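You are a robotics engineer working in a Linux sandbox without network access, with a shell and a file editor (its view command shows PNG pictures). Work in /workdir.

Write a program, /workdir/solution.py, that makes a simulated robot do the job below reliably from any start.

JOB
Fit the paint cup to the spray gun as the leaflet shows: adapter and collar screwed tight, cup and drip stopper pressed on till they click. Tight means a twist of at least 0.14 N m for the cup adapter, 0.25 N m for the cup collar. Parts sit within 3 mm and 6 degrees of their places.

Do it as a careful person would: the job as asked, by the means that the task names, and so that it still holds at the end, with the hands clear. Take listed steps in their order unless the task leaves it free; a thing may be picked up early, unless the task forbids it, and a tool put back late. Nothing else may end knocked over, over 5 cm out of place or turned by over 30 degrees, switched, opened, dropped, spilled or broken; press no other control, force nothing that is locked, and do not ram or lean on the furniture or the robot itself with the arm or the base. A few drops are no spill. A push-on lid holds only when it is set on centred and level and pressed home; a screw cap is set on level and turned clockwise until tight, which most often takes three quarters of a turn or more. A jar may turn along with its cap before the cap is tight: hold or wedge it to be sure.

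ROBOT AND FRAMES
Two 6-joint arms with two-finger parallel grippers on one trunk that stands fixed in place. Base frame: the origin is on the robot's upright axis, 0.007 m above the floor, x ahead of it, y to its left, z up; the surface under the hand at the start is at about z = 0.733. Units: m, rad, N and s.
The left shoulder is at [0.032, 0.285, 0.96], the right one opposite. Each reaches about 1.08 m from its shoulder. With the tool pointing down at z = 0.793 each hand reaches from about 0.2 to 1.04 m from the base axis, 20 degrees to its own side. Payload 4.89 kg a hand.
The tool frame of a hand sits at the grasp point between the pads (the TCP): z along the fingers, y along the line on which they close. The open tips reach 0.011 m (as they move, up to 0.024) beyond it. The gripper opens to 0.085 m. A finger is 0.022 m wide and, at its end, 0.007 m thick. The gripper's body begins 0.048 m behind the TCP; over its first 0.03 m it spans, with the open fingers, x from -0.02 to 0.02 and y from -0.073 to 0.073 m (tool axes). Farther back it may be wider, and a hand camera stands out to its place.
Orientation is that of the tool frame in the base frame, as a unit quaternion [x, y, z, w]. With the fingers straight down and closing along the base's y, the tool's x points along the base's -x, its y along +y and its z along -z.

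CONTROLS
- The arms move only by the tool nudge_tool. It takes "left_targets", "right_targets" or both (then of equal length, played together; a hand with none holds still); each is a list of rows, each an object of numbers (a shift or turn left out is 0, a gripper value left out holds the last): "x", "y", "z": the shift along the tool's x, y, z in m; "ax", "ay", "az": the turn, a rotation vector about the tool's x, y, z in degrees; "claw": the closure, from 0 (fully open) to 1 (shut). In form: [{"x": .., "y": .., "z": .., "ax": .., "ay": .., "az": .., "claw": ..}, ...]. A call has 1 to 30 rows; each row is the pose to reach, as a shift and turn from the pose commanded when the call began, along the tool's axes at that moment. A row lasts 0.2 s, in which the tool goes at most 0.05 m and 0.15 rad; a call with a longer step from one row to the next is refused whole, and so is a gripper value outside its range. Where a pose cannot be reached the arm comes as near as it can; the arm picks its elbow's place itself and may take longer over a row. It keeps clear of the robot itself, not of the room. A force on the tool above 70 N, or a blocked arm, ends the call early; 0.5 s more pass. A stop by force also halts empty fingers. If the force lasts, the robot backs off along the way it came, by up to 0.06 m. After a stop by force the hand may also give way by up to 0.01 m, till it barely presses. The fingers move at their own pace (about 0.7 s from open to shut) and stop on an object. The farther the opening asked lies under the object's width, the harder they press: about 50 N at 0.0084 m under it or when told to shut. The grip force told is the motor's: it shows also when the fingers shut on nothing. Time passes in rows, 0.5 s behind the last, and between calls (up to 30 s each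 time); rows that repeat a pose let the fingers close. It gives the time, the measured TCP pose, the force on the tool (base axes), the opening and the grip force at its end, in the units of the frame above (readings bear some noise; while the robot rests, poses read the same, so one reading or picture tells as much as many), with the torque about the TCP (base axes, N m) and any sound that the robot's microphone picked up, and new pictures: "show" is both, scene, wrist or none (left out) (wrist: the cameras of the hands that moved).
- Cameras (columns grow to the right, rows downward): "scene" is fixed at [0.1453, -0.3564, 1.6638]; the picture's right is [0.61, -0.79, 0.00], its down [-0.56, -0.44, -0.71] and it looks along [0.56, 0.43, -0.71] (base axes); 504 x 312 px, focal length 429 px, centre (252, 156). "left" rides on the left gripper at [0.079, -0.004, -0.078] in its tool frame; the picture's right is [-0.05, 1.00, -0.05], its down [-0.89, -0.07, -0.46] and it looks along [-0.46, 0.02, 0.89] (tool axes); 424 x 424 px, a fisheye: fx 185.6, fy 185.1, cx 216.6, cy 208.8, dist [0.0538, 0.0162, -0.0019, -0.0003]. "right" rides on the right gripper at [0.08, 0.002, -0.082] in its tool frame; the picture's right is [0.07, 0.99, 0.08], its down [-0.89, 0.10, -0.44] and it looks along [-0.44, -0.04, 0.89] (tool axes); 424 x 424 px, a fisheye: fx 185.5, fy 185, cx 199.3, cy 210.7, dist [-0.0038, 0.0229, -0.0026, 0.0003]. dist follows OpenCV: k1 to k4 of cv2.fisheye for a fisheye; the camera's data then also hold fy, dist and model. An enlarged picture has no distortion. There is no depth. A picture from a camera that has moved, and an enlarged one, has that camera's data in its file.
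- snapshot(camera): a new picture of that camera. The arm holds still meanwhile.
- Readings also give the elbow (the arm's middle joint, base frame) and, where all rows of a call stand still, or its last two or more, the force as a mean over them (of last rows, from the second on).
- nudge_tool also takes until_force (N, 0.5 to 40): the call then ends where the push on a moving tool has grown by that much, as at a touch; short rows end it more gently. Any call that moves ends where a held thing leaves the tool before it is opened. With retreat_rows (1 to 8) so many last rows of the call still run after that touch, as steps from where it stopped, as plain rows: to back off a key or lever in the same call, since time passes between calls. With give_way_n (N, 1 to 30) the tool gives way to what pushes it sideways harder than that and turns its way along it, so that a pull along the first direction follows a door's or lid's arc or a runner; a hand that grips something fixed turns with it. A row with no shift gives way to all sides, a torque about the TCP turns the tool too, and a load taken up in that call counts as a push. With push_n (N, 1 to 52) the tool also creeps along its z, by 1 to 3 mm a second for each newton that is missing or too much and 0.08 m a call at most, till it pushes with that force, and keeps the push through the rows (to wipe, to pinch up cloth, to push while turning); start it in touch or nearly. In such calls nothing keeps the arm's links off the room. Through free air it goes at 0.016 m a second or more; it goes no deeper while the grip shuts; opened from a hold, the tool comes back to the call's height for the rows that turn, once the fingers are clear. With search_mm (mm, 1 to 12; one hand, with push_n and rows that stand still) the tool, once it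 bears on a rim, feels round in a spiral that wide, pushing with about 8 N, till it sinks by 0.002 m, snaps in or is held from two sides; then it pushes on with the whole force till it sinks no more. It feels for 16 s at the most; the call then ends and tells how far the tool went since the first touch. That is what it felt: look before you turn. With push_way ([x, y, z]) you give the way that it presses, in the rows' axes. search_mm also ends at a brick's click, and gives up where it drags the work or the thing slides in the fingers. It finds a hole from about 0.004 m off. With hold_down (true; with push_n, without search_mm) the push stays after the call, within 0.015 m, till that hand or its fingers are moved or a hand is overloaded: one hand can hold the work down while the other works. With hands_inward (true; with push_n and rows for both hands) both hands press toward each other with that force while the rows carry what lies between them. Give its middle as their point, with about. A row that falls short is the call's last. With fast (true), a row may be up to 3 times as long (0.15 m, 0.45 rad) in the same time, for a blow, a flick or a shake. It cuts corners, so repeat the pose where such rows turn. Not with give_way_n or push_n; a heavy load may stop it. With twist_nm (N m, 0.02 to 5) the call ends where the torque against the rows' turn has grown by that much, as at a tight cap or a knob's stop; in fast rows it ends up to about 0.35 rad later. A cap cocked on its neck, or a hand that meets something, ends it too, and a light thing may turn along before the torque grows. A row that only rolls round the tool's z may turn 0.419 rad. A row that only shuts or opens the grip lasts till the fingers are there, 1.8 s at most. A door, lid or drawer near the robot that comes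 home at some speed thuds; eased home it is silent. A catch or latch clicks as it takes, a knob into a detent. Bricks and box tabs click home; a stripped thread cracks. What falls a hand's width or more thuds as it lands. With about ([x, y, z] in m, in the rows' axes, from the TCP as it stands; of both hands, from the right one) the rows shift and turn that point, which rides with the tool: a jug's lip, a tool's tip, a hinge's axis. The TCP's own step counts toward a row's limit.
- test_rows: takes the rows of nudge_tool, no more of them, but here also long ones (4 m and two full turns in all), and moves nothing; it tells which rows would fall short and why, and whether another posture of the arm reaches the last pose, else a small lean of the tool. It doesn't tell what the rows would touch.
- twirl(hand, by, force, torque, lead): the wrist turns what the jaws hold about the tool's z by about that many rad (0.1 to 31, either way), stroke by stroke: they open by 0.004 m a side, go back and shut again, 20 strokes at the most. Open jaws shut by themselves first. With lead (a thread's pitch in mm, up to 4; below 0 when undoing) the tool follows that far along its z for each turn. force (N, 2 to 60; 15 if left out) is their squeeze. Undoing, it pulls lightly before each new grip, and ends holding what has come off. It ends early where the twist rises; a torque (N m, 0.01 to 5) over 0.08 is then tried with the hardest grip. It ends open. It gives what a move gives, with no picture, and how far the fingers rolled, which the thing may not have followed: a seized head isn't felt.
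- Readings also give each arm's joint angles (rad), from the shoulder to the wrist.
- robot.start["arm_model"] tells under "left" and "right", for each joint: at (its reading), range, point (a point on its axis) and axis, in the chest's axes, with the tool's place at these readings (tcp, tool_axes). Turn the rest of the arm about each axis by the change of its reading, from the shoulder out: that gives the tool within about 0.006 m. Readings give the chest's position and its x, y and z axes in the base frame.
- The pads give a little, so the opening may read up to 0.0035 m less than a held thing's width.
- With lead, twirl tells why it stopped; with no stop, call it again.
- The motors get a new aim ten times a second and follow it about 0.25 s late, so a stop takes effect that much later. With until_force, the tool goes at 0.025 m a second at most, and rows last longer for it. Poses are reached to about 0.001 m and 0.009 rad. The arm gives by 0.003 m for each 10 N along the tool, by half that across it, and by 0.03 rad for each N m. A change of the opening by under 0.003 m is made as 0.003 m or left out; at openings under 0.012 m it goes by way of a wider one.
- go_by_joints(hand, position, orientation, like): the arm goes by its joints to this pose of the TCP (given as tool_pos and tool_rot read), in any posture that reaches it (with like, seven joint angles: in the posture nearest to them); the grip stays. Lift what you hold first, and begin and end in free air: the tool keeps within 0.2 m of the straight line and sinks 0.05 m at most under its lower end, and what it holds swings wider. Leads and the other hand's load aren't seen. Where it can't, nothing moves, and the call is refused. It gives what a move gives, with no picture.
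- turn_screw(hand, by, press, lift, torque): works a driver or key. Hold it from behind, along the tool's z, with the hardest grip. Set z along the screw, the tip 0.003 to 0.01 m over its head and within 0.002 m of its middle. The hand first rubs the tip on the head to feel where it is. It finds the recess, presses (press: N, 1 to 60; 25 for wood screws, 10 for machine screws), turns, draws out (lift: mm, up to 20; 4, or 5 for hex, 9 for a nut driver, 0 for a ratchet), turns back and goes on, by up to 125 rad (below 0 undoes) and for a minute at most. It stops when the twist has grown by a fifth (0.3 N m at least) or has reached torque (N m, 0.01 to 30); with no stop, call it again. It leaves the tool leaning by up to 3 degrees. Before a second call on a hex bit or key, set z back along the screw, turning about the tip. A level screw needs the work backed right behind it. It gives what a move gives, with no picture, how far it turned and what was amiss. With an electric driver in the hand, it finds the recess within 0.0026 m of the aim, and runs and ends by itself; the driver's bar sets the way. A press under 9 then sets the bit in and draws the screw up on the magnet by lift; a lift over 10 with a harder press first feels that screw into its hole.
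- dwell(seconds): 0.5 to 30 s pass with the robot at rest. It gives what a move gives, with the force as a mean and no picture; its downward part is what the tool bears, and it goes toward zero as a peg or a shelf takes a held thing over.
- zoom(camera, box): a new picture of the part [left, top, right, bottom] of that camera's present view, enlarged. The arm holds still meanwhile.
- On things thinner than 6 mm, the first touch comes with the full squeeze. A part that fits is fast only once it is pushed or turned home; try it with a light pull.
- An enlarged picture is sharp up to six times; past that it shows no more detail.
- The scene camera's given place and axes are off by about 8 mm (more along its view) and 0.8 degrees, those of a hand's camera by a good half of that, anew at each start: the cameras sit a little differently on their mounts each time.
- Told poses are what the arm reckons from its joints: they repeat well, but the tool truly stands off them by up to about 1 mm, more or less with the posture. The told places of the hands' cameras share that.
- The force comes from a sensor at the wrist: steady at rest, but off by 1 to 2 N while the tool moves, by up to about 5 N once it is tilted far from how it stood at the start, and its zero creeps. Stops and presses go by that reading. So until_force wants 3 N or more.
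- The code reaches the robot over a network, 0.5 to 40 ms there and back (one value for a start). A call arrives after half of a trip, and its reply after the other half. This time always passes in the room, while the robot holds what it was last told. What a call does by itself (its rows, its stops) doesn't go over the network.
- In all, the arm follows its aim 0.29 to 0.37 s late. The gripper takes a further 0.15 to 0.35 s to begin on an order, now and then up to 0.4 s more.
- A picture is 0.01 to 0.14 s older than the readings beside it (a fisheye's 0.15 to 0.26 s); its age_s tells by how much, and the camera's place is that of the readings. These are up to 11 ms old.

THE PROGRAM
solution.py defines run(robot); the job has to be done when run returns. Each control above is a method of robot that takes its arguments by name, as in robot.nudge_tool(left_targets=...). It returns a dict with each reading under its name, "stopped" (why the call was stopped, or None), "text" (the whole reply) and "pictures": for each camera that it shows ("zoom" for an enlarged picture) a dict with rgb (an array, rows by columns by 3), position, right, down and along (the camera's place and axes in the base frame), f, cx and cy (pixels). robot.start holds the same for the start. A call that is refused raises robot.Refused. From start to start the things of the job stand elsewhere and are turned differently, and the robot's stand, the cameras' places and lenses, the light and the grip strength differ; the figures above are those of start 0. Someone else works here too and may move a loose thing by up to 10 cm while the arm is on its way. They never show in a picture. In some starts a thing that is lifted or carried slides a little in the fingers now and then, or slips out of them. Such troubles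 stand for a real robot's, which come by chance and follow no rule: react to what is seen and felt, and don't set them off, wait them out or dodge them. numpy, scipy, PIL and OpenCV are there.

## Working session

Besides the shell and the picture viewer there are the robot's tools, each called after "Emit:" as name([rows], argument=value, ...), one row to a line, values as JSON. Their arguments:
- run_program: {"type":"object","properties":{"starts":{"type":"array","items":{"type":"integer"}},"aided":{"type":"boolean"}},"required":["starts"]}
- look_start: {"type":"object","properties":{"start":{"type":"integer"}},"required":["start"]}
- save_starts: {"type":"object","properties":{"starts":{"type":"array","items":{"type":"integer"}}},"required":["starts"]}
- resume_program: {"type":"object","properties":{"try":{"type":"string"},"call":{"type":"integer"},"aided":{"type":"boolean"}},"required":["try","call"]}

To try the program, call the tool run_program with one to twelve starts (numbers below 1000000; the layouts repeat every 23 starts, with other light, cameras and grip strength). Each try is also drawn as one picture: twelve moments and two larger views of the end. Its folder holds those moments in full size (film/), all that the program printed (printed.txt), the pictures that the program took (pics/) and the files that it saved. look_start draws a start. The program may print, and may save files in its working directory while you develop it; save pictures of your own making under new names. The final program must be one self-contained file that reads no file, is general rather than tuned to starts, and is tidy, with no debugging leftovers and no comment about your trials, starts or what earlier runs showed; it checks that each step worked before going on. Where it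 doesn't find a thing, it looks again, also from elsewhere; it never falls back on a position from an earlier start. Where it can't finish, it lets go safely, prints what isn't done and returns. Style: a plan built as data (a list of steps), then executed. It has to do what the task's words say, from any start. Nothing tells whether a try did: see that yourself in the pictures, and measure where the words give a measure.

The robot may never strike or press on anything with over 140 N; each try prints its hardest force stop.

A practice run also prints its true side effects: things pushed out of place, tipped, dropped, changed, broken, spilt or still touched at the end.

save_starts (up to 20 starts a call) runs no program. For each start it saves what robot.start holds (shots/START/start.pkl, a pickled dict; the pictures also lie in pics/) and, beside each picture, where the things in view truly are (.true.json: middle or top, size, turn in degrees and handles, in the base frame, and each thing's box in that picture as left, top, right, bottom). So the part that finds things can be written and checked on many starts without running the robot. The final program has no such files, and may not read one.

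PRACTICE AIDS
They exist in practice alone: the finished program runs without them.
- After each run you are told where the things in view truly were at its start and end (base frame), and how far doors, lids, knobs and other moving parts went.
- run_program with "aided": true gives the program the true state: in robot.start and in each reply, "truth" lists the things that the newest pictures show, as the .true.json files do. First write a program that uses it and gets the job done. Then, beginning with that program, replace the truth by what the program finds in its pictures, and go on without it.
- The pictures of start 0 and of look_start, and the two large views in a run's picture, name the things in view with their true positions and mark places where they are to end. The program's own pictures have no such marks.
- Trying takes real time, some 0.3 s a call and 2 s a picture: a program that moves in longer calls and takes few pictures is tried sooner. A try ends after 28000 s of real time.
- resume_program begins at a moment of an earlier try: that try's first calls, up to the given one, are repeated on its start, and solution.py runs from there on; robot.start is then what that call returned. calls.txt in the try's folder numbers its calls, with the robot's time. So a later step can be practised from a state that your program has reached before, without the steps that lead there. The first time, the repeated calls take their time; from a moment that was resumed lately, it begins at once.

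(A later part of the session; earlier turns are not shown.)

View /workdir/tmp/a.png

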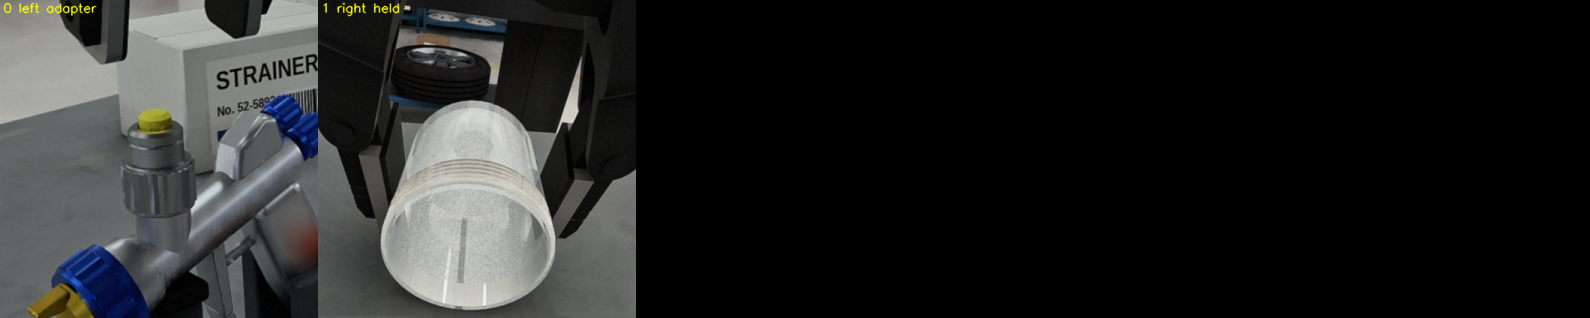

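```bash
cd /workdir && ls -la . dev runs tmp | head -120 && cat dev/a_geom.py
```

```text
.:
total 80
drwxr-xr-x  8 agent agent  4096 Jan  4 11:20 .
drwxr-xr-x 22 root  root   4096 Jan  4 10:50 ..
drwxr-xr-x  2 agent agent  4096 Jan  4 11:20 dev
-rw-r--r--  1 agent agent    48 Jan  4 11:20 mkexp.sh
-rw-r--r--  1 agent agent   862 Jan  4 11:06 mont.py
drwxr-xr-x  2 agent agent  4096 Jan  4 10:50 pics
drwxr-xr-x 16 agent agent  4096 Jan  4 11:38 runs
drwxr-xr-x 22 agent agent  4096 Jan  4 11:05 shots
-rw-r--r--  1 agent agent   563 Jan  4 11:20 show.py
-rw-r--r--  1 agent agent 36030 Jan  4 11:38 solution.py
drwxr-xr-x  3 agent agent  4096 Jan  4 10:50 start0
drwxr-xr-x  2 agent agent  4096 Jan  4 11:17 tmp

dev:
total 64
drwxr-xr-x 2 agent agent  4096 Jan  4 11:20 .
drwxr-xr-x 8 agent agent  4096 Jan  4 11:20 ..
-rw-r--r-- 1 agent agent  5980 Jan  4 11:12 a_geom.py
-rw-r--r-- 1 agent agent 12312 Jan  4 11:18 b_view.py
-rw-r--r-- 1 agent agent  3270 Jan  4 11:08 base.py
-rw-r--r-- 1 agent agent  9273 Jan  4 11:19 c_parts.py
-rw-r--r-- 1 agent agent  3030 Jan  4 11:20 d_hand.py
-rw-r--r-- 1 agent agent  1174 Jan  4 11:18 off.py
-rw-r--r-- 1 agent agent  3261 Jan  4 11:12 x_collect.py
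-rw-r--r-- 1 agent agent  3683 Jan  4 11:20 x_exp.py

runs:
total 64
drwxr-xr-x 16 agent agent 4096 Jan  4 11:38 .
drwxr-xr-x  8 agent agent 4096 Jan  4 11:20 ..
drwxr-xr-x  4 agent agent 4096 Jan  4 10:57 001_start0
drwxr-xr-x  4 agent agent 4096 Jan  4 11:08 003_start0
drwxr-xr-x  4 agent agent 4096 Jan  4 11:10 004_start0
drwxr-xr-x  4 agent agent 4096 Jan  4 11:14 005_start0
drwxr-xr-x  4 agent agent 4096 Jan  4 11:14 005_start23
drwxr-xr-x  4 agent agent 4096 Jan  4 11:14 005_start7
drwxr-xr-x  4 agent agent 4096 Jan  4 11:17 006_start0
drwxr-xr-x  4 agent agent 4096 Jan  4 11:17 006_start23
drwxr-xr-x  4 agent agent 4096 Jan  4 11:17 006_start7
drwxr-xr-x  4 agent agent 4096 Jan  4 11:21 007_start0
drwxr-xr-x  4 agent agent 4096 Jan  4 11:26 008_start0
drwxr-xr-x  4 agent agent 4096 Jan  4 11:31 009_start0
drwxr-xr-x  4 agent agent 4096 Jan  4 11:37 010_start0
drwxr-xr-x  4 agent agent 4096 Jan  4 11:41 011_start0

tmp:
total 6672
drwxr-xr-x 2 agent agent    4096 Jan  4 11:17 .
drwxr-xr-x 8 agent agent    4096 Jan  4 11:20 ..
-rw-r--r-- 1 agent agent  307275 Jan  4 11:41 a.png
-rw-r--r-- 1 agent agent 2260839 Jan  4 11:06 b.png
-rw-r--r-- 1 agent agent 4229389 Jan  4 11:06 c.png
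-rw-r--r-- 1 agent agent     510 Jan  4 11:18 cal0.pkl
-rw-r--r-- 1 agent agent     510 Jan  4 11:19 cal23.pkl
-rw-r--r-- 1 agent agent     510 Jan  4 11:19 cal7.pkl
-rw-r--r-- 1 agent agent     958 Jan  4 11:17 t.py
-rw-r--r-- 1 agent agent    1022 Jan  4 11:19 t2.py
import math
from dataclasses import dataclass

import cv2
import numpy as np
from scipy.optimize import least_squares
from scipy.spatial import cKDTree
from scipy.spatial.transform import Rotation

MM = 0.001
DEG = math.pi / 180
UP = np.array([0.0, 0.0, 1.0])


class Setback(Exception):
    """A step did not work this time; it may be tried again."""


# ---------------------------------------------------------------- geometry

def norm(v):
    return np.linalg.norm(v, axis=-1)


def unit(v):
    v = np.asarray(v, float)
    return v / (norm(v)[..., None] + 1e-12)


def level(heading):
    return np.array([math.cos(heading), math.sin(heading), 0.0])


def angle(a, b):
    return math.acos(np.clip(unit(a) @ unit(b), -1, 1))


def rotation(vector):
    return Rotation.from_rotvec(vector).as_matrix()


def frame(axes=np.eye(3), origin=(0, 0, 0)):
    pose = np.eye(4)
    pose[:3, :3], pose[:3, 3] = axes, origin
    return pose


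def inverse(pose):
    return frame(pose[:3, :3].T, -pose[:3, :3].T @ pose[:3, 3])


def apply(pose, points):
    return np.asarray(points) @ pose[:3, :3].T + pose[:3, 3]


def shifted(pose, shift):
    return frame(pose[:3, :3], pose[:3, 3] + shift)


def turned(pose, vector, about):
    turn = rotation(vector)
    return frame(turn, about - turn @ about) @ pose


def turn_between(a, b):
    return Rotation.from_matrix(a[:3, :3].T @ b[:3, :3]).as_rotvec()


def axis_frame(origin, axis):
    """A frame with z along the axis and y level."""
    z = unit(axis)
    y = unit(np.cross(UP, z)) if abs(z[2]) < 0.98 else unit(np.cross(z, [1.0, 0, 0]))
    return frame(np.column_stack([np.cross(y, z), y, z]), origin)


def attitude(heading, lean):
    """Tool axes with the camera toward `heading` and the fingers leaning that way from straight down."""
    out = level(heading)
    x, z = math.cos(lean) * out + math.sin(lean) * UP, math.sin(lean) * out - math.cos(lean) * UP
    return np.column_stack([x, np.cross(z, x), z])


def straight(a, b, step, turn_step=0.12):
    """Evenly spaced poses after a, up to b."""
    turn, shift = turn_between(a, b), b[:3, 3] - a[:3, 3]
    count = max(1, math.ceil(norm(shift) / step), math.ceil(norm(turn) / turn_step))
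    return [frame(a[:3, :3] @ rotation(turn * t), a[:3, 3] + shift * t) for t in np.arange(1, count + 1) / count]


def meeting_point(origins, ways):
    """The point nearest to all rays."""
    across = np.eye(3) - ways[:, :, None] * ways[:, None, :]
    return np.linalg.lstsq(across.sum(0), np.einsum("nij,nj->i", across, origins), rcond=None)[0]


class Arm:
    """Closed-form kinematics of one arm, with the elbow up and the wrist as at the start."""

    def __init__(self, start, name):
        model = start["arm_model"][name]
        point, axis = np.array(model["point"]), np.array(model["axis"])
        self.side = 1 if name == "left" else -1
        self.base = point[0] + start["chest position"]
        self.upper = norm(np.cross(point[3] - point[1], axis[1]))
        self.fore = norm(np.cross(point[4] - point[3], axis[1]))
        self.offset = (point[5] - point[0]) @ axis[1]
        self.link = abs((point[6] - point[5]) @ axis[5])
        self.tool = abs((model["tcp"] - point[5]) @ axis[6])
        self.low, self.high = np.array(model["range"])[[0, 1, 3, 4, 5, 6]].T + [[0.04], [-0.04]]
        self.low[2], self.low[4], self.high[4] = 0.2, 0.4, math.pi - 0.4  # clear of singular postures

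    def bearing(self, point):
        return math.atan2(point[1] - self.base[1], point[0] - self.base[0])

    def chain(self, q):
        """The tool's pose, and the corners of the arm from the elbow to the wrist."""
        out = level(-self.side * q[0])
        across = np.array([-out[1], out[0], 0])
        elbow = self.base + self.upper * (math.sin(q[1]) * out + math.cos(q[1]) * UP)
        first = elbow + self.fore * (math.sin(q[1] + q[2]) * out + math.cos(q[1] + q[2]) * UP)
        second = first + self.offset * across
        pitch = q[1] + q[2] - q[3]
        link = math.cos(pitch) * out - math.sin(pitch) * UP
        under = -math.sin(pitch) * out - math.cos(pitch) * UP
        wrist = second + self.link * link
        z = math.sin(q[4]) * under - self.side * math.cos(q[4]) * across
        aside = math.sin(q[4]) * across + self.side * math.cos(q[4]) * under
        cos, sin = math.cos(q[5]), -self.side * math.sin(q[5])
        axes = np.column_stack([sin * aside - cos * link, cos * aside + sin * link, z])
        return frame(axes, wrist + self.tool * z), np.array([elbow, first, second, wrist])

    def joints(self, pose):
        """The joint angles for a tool pose, or None if it is out of reach."""
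        x, z = pose[:3, 0], pose[:3, 2]
        wrist = pose[:3, 3] - self.tool * z - self.base
        radius = math.hypot(wrist[0], wrist[1])
        if radius < 0.25:
            return None
        heading = math.atan2(wrist[1], wrist[0]) - math.asin(self.offset / radius)
        out = level(heading)
        across = np.array([-out[1], out[0], 0])
        bend = math.acos(max(-1, min(1, -self.side * (z @ across))))
        pitch = math.atan2(-z @ out, -z[2])
        link = math.cos(pitch) * out - math.sin(pitch) * UP
        under = -math.sin(pitch) * out - math.cos(pitch) * UP
        first = wrist - self.link * link
        far, high = first @ out, first[2]
        cos = (far ** 2 + high ** 2 - self.upper ** 2 - self.fore ** 2) / (2 * self.upper * self.fore)
        if abs(cos) > 1:
            return None
        elbow = math.acos(cos)
        lift = math.atan2(far, high) - math.atan2(self.fore * math.sin(elbow), self.upper + self.fore * cos)
        aside = math.sin(bend) * across + self.side * math.cos(bend) * under
        roll = -self.side * math.atan2(x @ aside, -x @ link)
        q = np.array([-self.side * heading, lift, elbow, lift + elbow - pitch, bend, roll])
        return q if self.slack(q) >= 0 else None

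    def slack(self, q):
        return min((q - self.low).min(), (self.high - q).min())
```

```bash
cd /workdir && cat dev/b_view.py
```

```text
# ---------------------------------------------------------------- pictures

def tip_reach(gap):
    """How far the finger tips stand beyond the TCP; they swing on parallel links."""
    return math.sqrt(0.05715 ** 2 - (gap / 2 - 0.005) ** 2) - 0.0329


def gripper_blocks(gap):
    """Corner points of convex blocks that cover the gripper, in the tool frame."""
    tip, half = tip_reach(gap), gap / 2
    outlines = [(0.011, [(y, z) for y in (half, half + 0.0075) for z in (tip - 0.002, tip - 0.038)]),
                (0.007, [(half, tip), (half + 0.008, tip), (half + 0.015, tip - 0.016), (half + 0.02, tip - 0.04),
                         (half, tip - 0.04)]),
                (0.02, [(half + 0.002, tip - 0.04), (half + 0.034, tip - 0.04), (0.075, -0.07), (0.007, -0.09)])]
    blocks = [np.array([(x, side * y, z) for y, z in outline for x in (-width, width)])
              for width, outline in outlines for side in (-1, 1)]
    body = [(x * s, y, z) for x, z in ((0.018, -0.052), (0.038, -0.074), (0.038, -0.09)) for s in (-1, 1)
            for y in (-0.04, 0.04)]
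    return blocks + [np.array(body)]


def sample(image, pixels):
    pixels = np.asarray(pixels, np.float32)
    return cv2.remap(image, pixels[..., 0], pixels[..., 1], cv2.INTER_LINEAR)


def fill_hull(mask, pixels, value):
    hull = cv2.convexHull(np.round(np.clip(pixels, -5000, 5000) * 8).astype(np.int32))
    cv2.fillConvexPoly(mask, hull, value, shift=3)


def grow(mask, pixels):
    """Widen a mask, or narrow it if `pixels` is negative."""
    disc = cv2.getStructuringElement(cv2.MORPH_ELLIPSE, (2 * abs(int(pixels)) + 1,) * 2)
    return (cv2.dilate if pixels > 0 else cv2.erode)(mask.astype(np.uint8), disc) > 0


def told_pose(picture):
    axes = np.column_stack([picture["right"], picture["down"], picture["along"]])
    return frame(Rotation.from_matrix(axes).as_matrix(), picture["position"])


class Camera:
    """A hand's fisheye camera: its lens, its told mount and the correction found for that mount."""

    def __init__(self, picture, tool):
        self.focal = np.array([picture["f"], picture["fy"]])
        self.centre = np.array([picture["cx"], picture["cy"]])
        self.dist = picture["dist"]
        self.size = picture["rgb"].shape[0]
        self.told_mount = inverse(tool) @ told_pose(picture)
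        self.correction = np.eye(4)

    @property
    def mount(self):
        return self.told_mount @ self.correction

    def box(self, point, radius):
        """The box in the fisheye picture round a ball given in the tool frame."""
        point = apply(inverse(self.mount), point)
        off = math.atan2(norm(point[:2]), point[2])
        bent = off * (1 + sum(k * off ** (2 * i + 2) for i, k in enumerate(self.dist)))
        half = max(self.size / 14, self.focal[0] * math.atan2(radius, norm(point)))
        middle = np.clip(self.centre + self.focal * bent * unit(point[:2]), half, self.size - half)
        return [float(v) for v in (*(middle - half), *(middle + half))]


class View:
    """An enlarged, distortion-free picture from a hand's camera."""

    def __init__(self, picture, camera, gap):
        self.camera, self.gap, self.told = camera, gap, told_pose(picture)
        self.focal, self.centre = picture["f"], np.array([picture["cx"], picture["cy"]]) - 0.5
        self.rgb = cv2.GaussianBlur(np.asarray(picture["rgb"], np.float32), (0, 0), 0.8)
        self.tool = self.told @ inverse(camera.told_mount)

    @property
    def pose(self):
        return self.told @ self.camera.correction

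    @property
    def eye(self):
        return self.pose[:3, 3]

    def project(self, points):
        local = apply(inverse(self.pose), points)
        return self.centre + self.focal * local[..., :2] / np.maximum(local[..., 2:], 0.002)

    def rays(self, pixels):
        flat = (np.asarray(pixels, float) - self.centre) / self.focal
        return unit(np.concatenate([flat, np.ones_like(flat[..., :1])], -1) @ self.pose[:3, :3].T)

    def at_height(self, pixels, height):
        ways = self.rays(pixels)
        return self.eye + ways * (height - self.eye[2]) / np.minimum(ways[..., 2:], -0.01)

    def pixels_per_metre(self, point):
        return self.focal / max(apply(inverse(self.pose), point)[2], 0.01)

    def unhidden(self, margin=4):
        """1 where the picture is not covered by the gripper."""
        mask = np.zeros(self.rgb.shape[:2], np.uint8)
        for block in gripper_blocks(self.gap):
            fill_hull(mask, self.project(apply(self.tool, block)), 1)
        return (~grow(mask, margin)).astype(np.float32)

    def from_above(self, grid):
        """The picture laid onto a grid of points, and where that is valid."""
        pixels = self.project(grid)
        return sample(self.rgb, pixels), sample(self.unhidden(8), pixels) > 0.99


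def plane_grid(middle, half_sides, step):
    x, y = (np.arange(-half, half, step) for half in half_sides)
    return middle + np.stack([*np.meshgrid(x, y), np.zeros((len(y), len(x)))], -1)


# ---------------------------------------------------------------- calibration

def bench_texture(view, grid):
    """The scuffs of the bare bench as seen from above, and where the bench is bare."""
    rgb, valid = view.from_above(grid)
    log = np.log(cv2.GaussianBlur(rgb, (0, 0), 1.3) + 5)
    log -= np.median(log[valid], axis=0)
    grey = log.mean(-1)
    bare = grow(valid & (abs(grey) < 0.4) & (np.ptp(log, axis=-1) < 0.25), -8).astype(np.float32)
    smooth = cv2.GaussianBlur(grey * bare, (0, 0), 6) / (cv2.GaussianBlur(bare, (0, 0), 6) + 1e-3)
    return (grey - smooth) * bare, bare


def peak_offset(before, at, after):
    return 0.5 * (after - before) / np.maximum(2 * at - before - after, 1e-9)


def track_marks(views, spot, search):
    """Pixels (mark, view, 2) of the bench's marks round a spot; NaN where a mark was not found."""
    half = 22
    grid = plane_grid(spot, (0.16, 0.16), 0.6 * MM)
    maps = [bench_texture(view, grid) for view in views]
    tracks = []
    for first in range(0, len(views), 2):
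        texture, bare = maps[first]
        allowed = np.zeros(bare.shape, np.uint8)
        edge = half + search + 1
        allowed[edge:-edge, edge:-edge] = grow(bare, -half)[edge:-edge, edge:-edge]
        corners = cv2.goodFeaturesToTrack(texture, 40, 0.01, 18, mask=allowed, blockSize=21)
        for x, y in [] if corners is None else corners[:, 0].astype(int):
            patch = texture[y - half:y + half + 1, x - half:x + half + 1]
            track = np.full((len(views), 2), np.nan)
            for i, (other, other_bare) in enumerate(maps):
                score = cv2.matchTemplate(other[y - edge + 1:y + edge, x - edge + 1:x + edge], patch,
                                          cv2.TM_CCOEFF_NORMED)
                _, best, _, (u, v) = cv2.minMaxLoc(score)
                if best > 0.65 and 0 < min(u, v) and max(u, v) < 2 * search and other_bare[y, x]:
                    fine = [peak_offset(*score[v, u - 1:u + 2]), peak_offset(*score[v - 1:v + 2, u]), 0]
                    track[i] = views[i].project(grid[y + v - search, x + u - search] + 0.6 * MM * np.array(fine))
            if np.isfinite(track[:, 0]).sum() >= 3:
                tracks.append(track)
    return np.array(tracks)


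def find_edges(image, pixels, normals, reach):
    """Along each normal, the offset at which the image falls most steeply, and that fall."""
    stride = max(1.0, reach / 12)
    offsets = stride * np.arange(-math.ceil(reach / stride) - 2, math.ceil(reach / stride) + 3)
    along = normals[:, ::-1] * [1, -1]
    lines = np.mean([sample(image, (pixels + k * along)[:, None] + normals[:, None] * offsets[:, None])
                     for k in (-1.5, 0, 1.5)], axis=0)
    fall = lines[:, :-2] - lines[:, 2:]
    best = 1 + np.argmax(fall[:, 1:-1] * (1 - 0.5 * (offsets[2:-2] / offsets[-1]) ** 2), axis=1)
    before, at, after = (fall[np.arange(len(best)), best + k] for k in (-1, 0, 1))
    return offsets[best + 1] + stride * np.clip(peak_offset(before, at, after), -1, 1), at


def image_normals(view, points, tangents):
    along = unit(view.project(points + 0.2 * MM * tangents) - view.project(points))
    return along[:, ::-1] * [1, -1]



def pad_edges(view, side):
    """Points on the edges of one open finger's pad (base frame), with the pixels and normals where they show."""
    tip, face = tip_reach(view.gap), view.gap / 2
    rows = [((x, face, tip), (1, 0, 0), (0, 0, 1)) for x in np.linspace(-0.006, 0.006, 12)]
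    for z in tip - np.linspace(0.008, 0.032, 10):  # a point, the edge's way, and the way to its brighter side
        rows += [((-0.011, face, z), (0, 0, 1), (-1, 0, 0)), ((0.011, face + 0.00145, z), (0, 0, 1), (0, 1, 0))]
    points, tangents, brighter = np.moveaxis(np.array(rows) * [1, side, 1] @ view.tool[:3, :3].T, 1, 0)
    points = points + view.tool[:3, 3]
    normals = image_normals(view, points, tangents)
    normals *= np.sign(((view.project(points + MM * brighter) - view.project(points)) * normals).sum(1))[:, None]
    grey = view.rgb.mean(-1)
    log = np.log(cv2.GaussianBlur(grey, (0, 0), 1.5) + 4)
    shifts = np.mgrid[-14:14:0.7, -14:14:0.7, -25:25:1.5].reshape(3, -1).T * MM @ view.pose[:3, :3].T
    scores = []
    for some in np.array_split(shifts, 8):
        pixels = view.project(points + some[:, None])
        dark, bright = sample(log, pixels - 3 * normals), sample(log, pixels + 3 * normals)
        scores.append((np.clip(bright - dark, -0.6, 0.6) * (np.minimum(dark, bright) > 1.3)).mean(1))
    return points, normals, shifts, np.concatenate(scores)


def measure_pads(view):
    """Find both pads in a view of the open fingers: their edge points, with pixels and normals."""
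    sides = [pad_edges(view, side) for side in (-1, 1)]
    points, normals = (np.concatenate([side[i] for side in sides]) for i in (0, 1))
    score = (sides[0][3] + sides[1][3]) / 2
    pixels = view.project(points + sides[0][2][np.argmax(score)])
    offsets, fall = find_edges(-view.rgb.mean(-1), pixels, normals, 4)
    print('   pad score', score.max(), (fall > 4).mean())  #DBG
    return [a[fall > 4] for a in (points, pixels + offsets[:, None] * normals, normals)]


def calibrate(camera, views, pad_views, spot):
    """Correct the camera's mount so that it sees the pads in place and all views agree on the bench's marks.

    Gives the bench's height."""
    spot, guess = np.array(spot), np.zeros(6)
    pads = [(view, *measure_pads(view)) for view in pad_views]

    def pad_misses(values):
        camera.correction = frame(rotation(values[:3] * 0.006), values[3:] * 0.006)
        misses = [((view.project(points) - pixels) * normals).sum(1) for view, points, pixels, normals in pads]
        return np.r_[np.concatenate(misses) / 0.25, values]

    guess = least_squares(pad_misses, guess, loss="soft_l1").x
    print('   pads', (guess[:3]*.006/DEG).round(2), (guess[3:]*6).round(2), np.median(abs(pad_misses(guess)))*.25)  #DBG
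    for search in (40, 8):
        tracks = track_marks(views, spot, search)
        if len(tracks) < 8:
            raise Setback("too few marks on the bench to calibrate a camera")
        found = np.isfinite(tracks[..., 0])
        tracks = np.nan_to_num(tracks)

        def intersect():
            eyes = np.array([view.eye for view in views])
            ways = np.stack([view.rays(tracks[:, i]) for i, view in enumerate(views)], 1)
            across = (np.eye(3) - ways[..., None] * ways[..., None, :]) * found[..., None, None]
            marks = np.linalg.solve(across.sum(1), (across @ eyes[..., None]).sum(1))[..., 0]
            return marks, (across @ unit(marks[:, None] - eyes)[..., None])[..., 0] / 0.0015

        guess = least_squares(lambda v: np.r_[pad_misses(v), intersect()[1][found].ravel()], guess, loss="soft_l1").x
        pad_misses(guess)
        marks, misses = intersect()
        good = norm(misses).max(1) < 2.5
        if good.sum() < 6:
            raise Setback("the views of the bench do not agree")
        spot[2] = np.median(marks[good, 2])
        print('   cal', len(tracks), good.sum(), found.sum(0), 'med', round(np.median(norm(misses)[found])*.5,3), (guess[:3]*.006/DEG).round(2), (guess[3:]*6).round(2), 'z', spot[2].round(5), np.std(marks[good,2]).round(5), np.median(abs(pad_misses(guess)))*.25)  #DBG
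    return spot[2]
```

```bash
cd /workdir && cat dev/c_parts.py dev/d_hand.py dev/x_exp.py mkexp.sh show.py dev/off.py
```

```text
# ---------------------------------------------------------------- the parts, and fitting them to pictures

@dataclass(frozen=True, eq=False)
class Shape:
    """A turned part at nominal size, in mm, with heights from the end that goes on first."""
    name: str
    colour: str
    outline: tuple  # (radius, height) from foot to top
    bore: float = 0.0  # radius of the hole in the top
    foot_bore: float = 0.0

    @property
    def radius(self):
        return max(r for r, _ in self.outline)

    @property
    def height(self):
        return self.outline[-1][1]


STRAINER = Shape("inlet strainer", "yellow", ((3.1, 0), (4.1, 1.3), (4.1, 10.8), (5.4, 10.8), (5.4, 29), (4.1, 30.5)))
ADAPTER = Shape("cup adapter", "steel", ((10.8, 0), (11.4, 0.8), (11.4, 14.7), (9, 15), (9, 24.8), (7.5, 26.5)), 5.7, 7.5)
CUP = Shape("paint cup", "white", ((12.6, 0), (12.6, 10.4), (24.2, 24), (24.2, 64), (24.4, 65), (24.4, 75.1)))
SIEVE = Shape("cup sieve", "green", ((17, 0), (22.3, 13.8), (24.3, 13.8), (24.3, 22.4)), 21.3)
LID = Shape("cup lid", "white", ((19, 0), (20.9, 1.7), (20.9, 7.9), (24.2, 7.9), (24.2, 9.9), (18.4, 9.9),
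                                 (18.4, 19.5), (15, 22.3), (7.4, 22.3), (7.4, 29.6)), 3.7)
COLLAR = Shape("cup collar", "black", ((28.2, 0), (28.2, 22), (27.4, 24.3)), 19.5)
STOPPER = Shape("drip stopper", "red", ((2.4, 0), (3.5, 1.1), (3.5, 7.2), (7.5, 7.2), (7.5, 16.3), (5.4, 18.9)))
INLET = Shape("gun inlet", "steel", ((7, 0), (7, 10), (6, 11)), 4.6)
PARTS = (STRAINER, ADAPTER, CUP, SIEVE, LID, COLLAR, STOPPER)


@dataclass(frozen=True, eq=False)
class Body:
    """A shape in its place."""
    shape: Shape
    foot: np.ndarray
    axis: np.ndarray
    size: float

    def at(self, height):
        return self.foot + self.axis * height * self.size * MM

    @property
    def middle(self):
        return self.at(self.shape.height / 2)

    @property
    def top(self):
        return self.at(self.shape.height)

    @property
    def extent(self):
        return math.hypot(self.shape.radius, self.shape.height / 2) * self.size * MM

    def moved(self, pose):
        return Body(self.shape, apply(pose, self.foot), pose[:3, :3] @ self.axis, self.size)

    def spokes(self, count):
        turns = np.linspace(0, 2 * math.pi, count, endpoint=False)
        return np.column_stack([np.cos(turns), np.sin(turns)]) @ axis_frame(self.foot, self.axis)[:3, :2].T

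    def rings(self, count, outline=None):
        spokes = self.spokes(count) * self.size * MM
        return np.array([self.at(height) + radius * spokes for radius, height in outline or self.shape.outline])

    def surface(self, step=4):
        """Points all over the body, about `step` mm apart."""
        corners = np.array([(0, 0), *self.shape.outline, (0, self.shape.height)])
        outline = [p for a, b in zip(corners, corners[1:]) for p in np.linspace(a, b, 2 + int(norm(b - a) / step))[1:]]
        return np.concatenate([self.rings(1 + int(2 * math.pi * p[0] / step), [p])[0] for p in outline])

    def silhouette(self, view):
        mask = np.zeros(view.rgb.shape[:2], np.uint8)
        rings = view.project(self.rings(40))
        for a, b in zip(rings, rings[1:]):
            fill_hull(mask, np.r_[a, b], 1)
        return mask


def shade(view, colour):
    """A picture that is high where the colour is."""
    red, green, blue = np.moveaxis(view.rgb, -1, 0)
    grey = (red + green + blue) / 3
    return {"yellow": np.minimum(red, green) - blue, "red": red - green, "green": green - (red + blue) / 2,
            "white": grey, "black": -grey, "steel": grey}[colour]


def contour(view, body):
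    """Points of the body that make its outline in a view, with their outward normals in the picture."""
    points, tangents = [], []
    for radius, height in body.shape.outline:
        spokes = body.spokes(int(np.clip(6 * radius, 32, 90)))
        points.append(body.at(height) + radius * body.size * MM * spokes)
        tangents.append(np.cross(body.axis, spokes))
    place = axis_frame(body.foot, body.axis)
    eye = apply(inverse(place), view.eye) / (body.size * MM)
    for (r0, h0), (r1, h1) in zip(body.shape.outline, body.shape.outline[1:]):
        cos = (r0 + (r1 - r0) * (eye[2] - h0) / max(h1 - h0, 0.01)) / norm(eye[:2])
        if h1 - h0 < 3 or abs(cos) >= 1:
            continue
        for sign in (-1, 1):
            spoke = level(math.atan2(eye[1], eye[0]) + sign * math.acos(cos))
            a, b = apply(place, np.array([r0 * spoke + h0 * UP, r1 * spoke + h1 * UP]) * body.size * MM)
            points.append(np.linspace(a, b, int(min(h1 - h0, 20)) + 2)[1:-1])
            tangents.append(np.tile(unit(b - a), (len(points[-1]), 1)))
    points, tangents = np.concatenate(points), np.concatenate(tangents)
    pixels, normals = view.project(points), image_normals(view, points, tangents)
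    mask = body.silhouette(view).astype(np.float32)
    fall = sample(mask, [pixels - 2 * normals])[0] - sample(mask, [pixels + 2 * normals])[0]
    keep = abs(fall) > 0.8
    return points[keep], (normals * np.sign(fall)[:, None])[keep]


def bore_rim(view, body):
    """Points on the rim of the hole that faces the camera, with outward normals in the picture."""
    facing = unit(view.eye - body.middle) @ body.axis
    radius, centre = (body.shape.bore, body.top) if facing > 0 else (body.shape.foot_bore, body.foot)
    spokes = body.spokes(60 if radius and abs(facing) > 0.35 else 0)
    points = centre + radius * body.size * MM * spokes
    normals = image_normals(view, points, np.cross(body.axis, spokes))
    return points, normals * np.sign(((view.project(points) - view.project(centre)) * normals).sum(1))[:, None]


def match_edges(view, body, reach):
    """The body's visible edge points with their normals, the nearest edges in the picture, and a weight each."""
    image, unhidden = shade(view, body.shape.colour), view.unhidden()
    reach = float(np.clip(reach * view.pixels_per_metre(body.middle), 2.5, 60))
    matches = []
    for (points, normals), is_bore in ((contour(view, body), False), (bore_rim(view, body), True)):
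        pixels = view.project(points)
        seen = (pixels.min(1) > 6) & (pixels.max(1) < len(image) - 7)
        seen[seen] = unhidden[pixels[seen, 1].astype(int), pixels[seen, 0].astype(int)] > 0
        if not seen.any():
            continue
        points, normals, pixels = points[seen], normals[seen], pixels[seen]
        offsets, fall = find_edges(-view.rgb.mean(-1) if is_bore else image, pixels, normals, reach)
        if body.shape.colour == "steel" and not is_bore:  # bare metal is lighter here and darker there
            other, rise = find_edges(-image, pixels, normals, reach)
            offsets, fall = np.where(rise > fall, other, offsets), np.maximum(rise, fall)
        weights = np.clip((fall - 2) / max(0.5 * np.percentile(fall, 75), 4), 0, 1)
        matches.append((points, normals, pixels + offsets[:, None] * normals, weights))
    return [np.concatenate(column) for column in zip(*matches)]


def freedoms(shifts=(), turns=(), growth=0.0):
    """The ways a fit may change a body, each scaled to its likely amount."""
    rows = [np.r_[s, 0, 0, 0, 0] for s in shifts] + [np.r_[0, 0, 0, t, 0] for t in turns]
    return np.array(rows + [np.r_[np.zeros(6), growth]])


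def fit(body, views, free, reaches, pivot=None):
    """Pull the body's edges onto those in the views. Gives the body and the share of its edges that agree."""
    first, values = body, np.zeros(len(free))
    pivot = body.foot if pivot is None else pivot

    def carry(change, points):
        return pivot + change[:3] + (1 + change[6]) * (points - pivot) @ rotation(change[3:6]).T

    support = 0.0
    for reach in reaches:
        change = values @ free
        matches = [(view, *match) for view in views if (match := match_edges(view, body, reach))]
        if not matches:
            return body, 0.0
        home = [pivot + (m[1] - pivot - change[:3]) @ rotation(change[3:6]) / (1 + change[6]) for m in matches]
        scale = np.concatenate([np.full(len(m[1]), m[0].pixels_per_metre(body.middle)) for m in matches])
        weights = np.concatenate([m[4] for m in matches])

        def misses(trial):
            return np.concatenate([((view.project(carry(trial @ free, points)) - pixels) * normals).sum(1)
                                   for (view, _, normals, pixels, _), points in zip(matches, home)])

        for spread in (1.0, 0.5, 0.3, 0.2):
            miss = misses(values)
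            slopes = np.column_stack([(misses(values + 1e-3 * e) - miss) / 1e-3 for e in np.eye(len(free))])
            width = np.maximum(spread * reach * scale, 0.8)
            trust = weights / (1 + (miss / width) ** 2) ** 2 / (3 * width) ** 2
            values = values - np.linalg.solve(slopes.T @ (slopes * trust[:, None]) + np.eye(len(free)),
                                              slopes.T @ (trust * miss) + values)
        change = values @ free
        body = Body(first.shape, carry(change, first.foot), rotation(change[3:6]) @ first.axis,
                    first.size * (1 + change[6]))
        agree = (abs(misses(values)) < np.maximum(1.2, 0.3 * MM * scale)) & (weights > 0.25)
        support = agree.sum() / max(len(agree), 30)
    return body, support


# ---------------------------------------------------------------- the hands

OPEN = 0.0853
OPENINGS = ((0.0, 0.0127, 0.0343, 0.0591, OPEN), (1.0, 0.85, 0.6, 0.3, 0.0))  # gaps, and the closures that give them


class Hand:
    """One arm with its gripper and camera."""

    def __init__(self, robot, name):
        self.robot, self.name, self.reply = robot, name, robot.start
        self.arm = Arm(robot.start, name)
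        self.camera = Camera(robot.start["pictures"][name], self.pose)

    def reading(self, name):
        return np.array(self.reply[f"{self.name}_{name}"])

    @property
    def pose(self):
        return frame(Rotation.from_quat(self.reading("tool_rot")).as_matrix(), self.reading("tool_pos"))

    @property
    def joints(self):
        return np.delete(self.reading("joint angles"), 2)

    @property
    def gap(self):
        return float(self.reading("finger_gap"))

    def play(self, poses, gap=None, **options):
        """One call through the poses, which are taken as steps from where the tool stands."""
        back, rows = inverse(self.pose), []
        for pose in poses:
            step = back @ pose
            values = (*step[:3, 3], *np.degrees(turn_between(np.eye(4), step)))
            rows.append({key: round(float(v), 6) for key, v in zip(("x", "y", "z", "ax", "ay", "az"), values)})
            if gap is not None:
                rows[-1]["claw"] = float(np.interp(gap, *OPENINGS))
        self.reply = self.robot.nudge_tool(**{f"{self.name}_targets": rows}, **options)
        return self.reply

    def follow(self, poses, gap=None):
        for first in range(0, len(poses), 28):
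            chunk = poses[first:first + 28]
            reply = self.play(straight(self.pose, chunk[0], 0.048, 0.14) + chunk[1:], gap)
            if reply["stopped"]:
                raise Setback(f"the {self.name} hand was stopped: {reply['stopped']}")

    def move(self, pose, step=0.02, gap=None):
        self.follow(straight(self.pose, pose, step), gap)

    def set_gap(self, gap):
        self.play([self.pose] * 2, gap)

    def look(self, point, radius):
        box = self.camera.box(apply(inverse(self.pose), point), radius)
        return View(self.robot.zoom(camera=self.name, box=box)["pictures"]["zoom"], self.camera, self.gap)

    def aimed(self, point, axes, distance, off_axis):
        """The pose with these axes that has the point before the camera, `off_axis` from the fingers' way."""
        sight = distance * np.array([-math.sin(off_axis), 0, math.cos(off_axis)])
        return frame(axes, point - axes @ (self.camera.mount[:3, 3] + sight))

    def sweep(self, a, b, step=0.04):
        """The tool's poses as the joints turn evenly from a to b."""
        coarse = [self.arm.chain(q)[0] for q in np.linspace(a, b, 9)]
        pace = max(max(norm(p[:3, 3] - q[:3, 3]) / step, norm(turn_between(p, q)) / 0.125)
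                   for p, q in zip(coarse, coarse[1:]))
        return [self.arm.chain(q)[0] for q in np.linspace(a, b, math.ceil(8 * pace) + 1)[1:]]

import pickle, builtins
np.set_printoptions(precision=4,suppress=True,linewidth=200)
LOG=[]; _out=open('log.txt','w')
def print(*a): builtins.print(*a,file=_out,flush=True)
def setup(robot):
    if 'arm_model' not in robot.start or 'left' not in robot.start.get('pictures',{}):
        robot.start['arm_model']=ARM
        robot.start['pictures']={n:robot.snapshot(camera=n)['pictures'][n] for n in ('left','right')}
    hs=[Hand(robot,n) for n in ('left','right')]
    for h in hs: h.camera.correction=np.array(CAL[h.name])
    return hs
def shot(h,P,rad,tag=''):
    p=dict(h.robot.zoom(camera=h.name,box=h.camera.box(apply(inverse(h.pose),P),rad))['pictures']['zoom'])
    p.update(T=h.pose,hand=h.name,tag=tag,P=np.array(P),gap=h.gap); LOG.append(p); pickle.dump(LOG,open('log.pkl','wb'))
    return View(p,h.camera,h.gap)
def jgo(h,T,gap=None):
    q=h.arm.joints(T); assert q is not None,T
    h.follow(h.sweep(h.joints,q),gap)
def rep(h,msg='',ref=None):
    r=h.reply
    extra=[l for l in r['text'].split('\n') if not l.startswith(('time','left_','right_','chest','left joints','right joints'))]
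    print(msg,'t',r['time'],((h.pose[:3,3]-(0 if ref is None else ref))*1000).round(1),'F',h.reading('ft_force'),'M',h.reading('torque'),'gap',h.gap,h.reading('grasp_force'),r['stopped'] or '',extra or '')
def grasp(foot,axes,h,width,depth,x=0):
    return frame(axes,np.array(foot)+UP*h*MM-axes@[x*MM,0,tip_reach(width*MM)-depth*MM])
def way(h): return [float(v) for v in h.pose[:3,:3].T@-UP]
Z=0.733; IN=np.array([0.8524,0.0368,0.8640])
CAL={'left': [[0.9999652345034865, -0.003555737218455264, 0.007542315110108208, 0.00463317456957218], [0.003582697166223596, 0.9999872310177812, -0.0035639980928112956, 0.0014237269622509494], [-0.007529546161755567, 0.003590896019619777, 0.9999652050948443, 0.006380114668932351], [0.0, 0.0, 0.0, 1.0]], 'right': [[0.9999936747473669, 6.383820542947631e-05, 0.0035561763090100383, 0.00233166638728225], [-6.736628249048141e-05, 0.9999995057111528, 0.0009919875169924859, 0.004190285080510006], [-0.003556111224528857, -0.0009922208087986507, 0.9999931847621889, 0.012817821377329432], [0.0, 0.0, 0.0, 1.0]]}
ARM={'left': {'at': [0.20316, 0.04067, 0.0, 1.66295, 1.70327, 1.57027, 0.20316], 'range': [[-2.96706, 2.96706], [-1.65806, 1.95477], [0.0, 0.0], [0.03491, 2.86234], [-1.15192, 4.76475], [-2.96706, 2.96706], [-3.05433, 3.05433]], 'point': [[0.06, 0.42, 0.0], [0.0322, 0.2848, 0.0], [0.0322, 0.2848, 0.0], [0.0755, 0.4097, 0.4246], [0.4561, 0.3313, 0.3727], [0.4305, 0.2069, 0.3727], [0.5284, 0.1867, 0.2727]], 'axis': [[0.0, 0.0, -1.0], [0.2017, 0.9794, 0.0], [0.0, 0.0, 0.0], [0.2017, 0.9794, 0.0], [-0.2017, -0.9794, 0.0], [0.9794, -0.2017, -0.0003], [0.0004, 0.0004, 1.0]], 'slides': [False, False, False, False, False, False, False], 'tcp': [0.5283, 0.1866, 0.1307], 'tool_axes': [[-1.0, -0.0001, 0.0004], [-0.0001, 1.0, -0.0004], [-0.0004, -0.0004,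 -1.0]]}, 'right': {'at': [-0.05166, 0.24312, 0.0, 1.42419, 1.66661, 1.57219, -0.05079], 'range': [[-2.96706, 2.96706], [-1.65806, 1.95477], [0.0, 0.0], [0.03491, 2.86234], [-1.15192, 4.76475], [-2.96706, 2.96706], [-3.05433, 3.05433]], 'point': [[0.06, -0.42, 0.0], [0.0671, -0.2822, 0.0], [0.0671, -0.2822, 0.0], [0.1625, -0.4183, 0.4125], [0.5522, -0.4384, 0.3747], [0.5587, -0.3116, 0.3747], [0.6585, -0.3169, 0.2747]], 'axis': [[0.0, 0.0, 1.0], [0.0516, 0.9987, 0.0], [0.0, 0.0, 0.0], [0.0516, 0.9987, 0.0], [-0.0516, -0.9987, 0.0], [-0.9987, 0.0516, 0.0007], [-0.0007, -0.0013, -1.0]], 'slides': [False, False, False, False, False, False, False], 'tcp': [0.6584, -0.3171, 0.1326], 'tool_axes': [[-1.0, 0.0009, 0.0007], [0.0009, 1.0, -0.0013], [-0.0007, -0.0013, -1.0]]}}
cat dev/[a-d]_*.py dev/x_exp.py - > solution.py
import pickle,cv2,sys,glob,numpy as np
from mont import mont
run=sorted(glob.glob('runs/*'))[-1] if len(sys.argv)<2 or sys.argv[1]=='-' else 'runs/'+sys.argv[1]
print(run); print(open(run+'/log.txt').read())
L=pickle.load(open(run+'/log.pkl','rb'))
def up(p):
    im=p['rgb'][:,:,::-1]; d,r=p['down'][2],p['right'][2]
    if p['along'][2]<-.8: return im.copy()
    return np.rot90(im,(0 if d<0 else 2) if abs(d)>abs(r) else (1 if r>0 else 3)).copy()
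cv2.imwrite('tmp/a.png',mont([up(p) for p in L],5,0.75,[f"{i} {p['hand']} {p['tag']}" for i,p in enumerate(L)]))
import pickle,glob,sys,os,time
sys.path.insert(0,'/workdir')
from mont import mont
for _f in sorted(glob.glob('/workdir/dev/[a-m]_*.py')): exec(compile(open(_f).read(),_f,'exec'))
np.set_printoptions(precision=4,suppress=True,linewidth=200)
def load_old(run):
    L=pickle.load(open(f'/workdir/runs/{run}/log.pkl','rb')); cams={}; V=[]
    for n in ('left','right'):
        ps=[p for p in L if p['hand']==n]
        if not ps: continue
        c=Camera(dict(ps[0],fy=1,dist=[0]*4),ps[0]['T'])
        M=np.mean([inverse(p['T'])@told_pose(p) for p in ps],0); c.told_mount=frame(Rotation.from_matrix(M[:3,:3]).as_matrix(),M[:3,3]); cams[n]=c
    for p in L:
        v=View(p,cams[p['hand']],p.get('gap',.085)); v.p=p; v.tag=p.get('tag'); v.hand=p['hand']; V.append(v)
    return cams,V
def draw(v,b,im=None,col=(0,255,255),k=1):
    if im is None: im=cv2.resize((255*(np.clip(v.rgb,0,255)[...,::-1]/255.)**0.7).astype(np.uint8),None,fx=k,fy=k,interpolation=cv2.INTER_CUBIC)
    if b is None: return im
    for P,N in (contour(v,b),bore_rim(v,b)):
        for p in v.project(P): cv2.circle(im,tuple(np.round(((p+.5)*k-.5)*8).astype(int)),6,col,-1,cv2.LINE_AA,3)
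    return im
```

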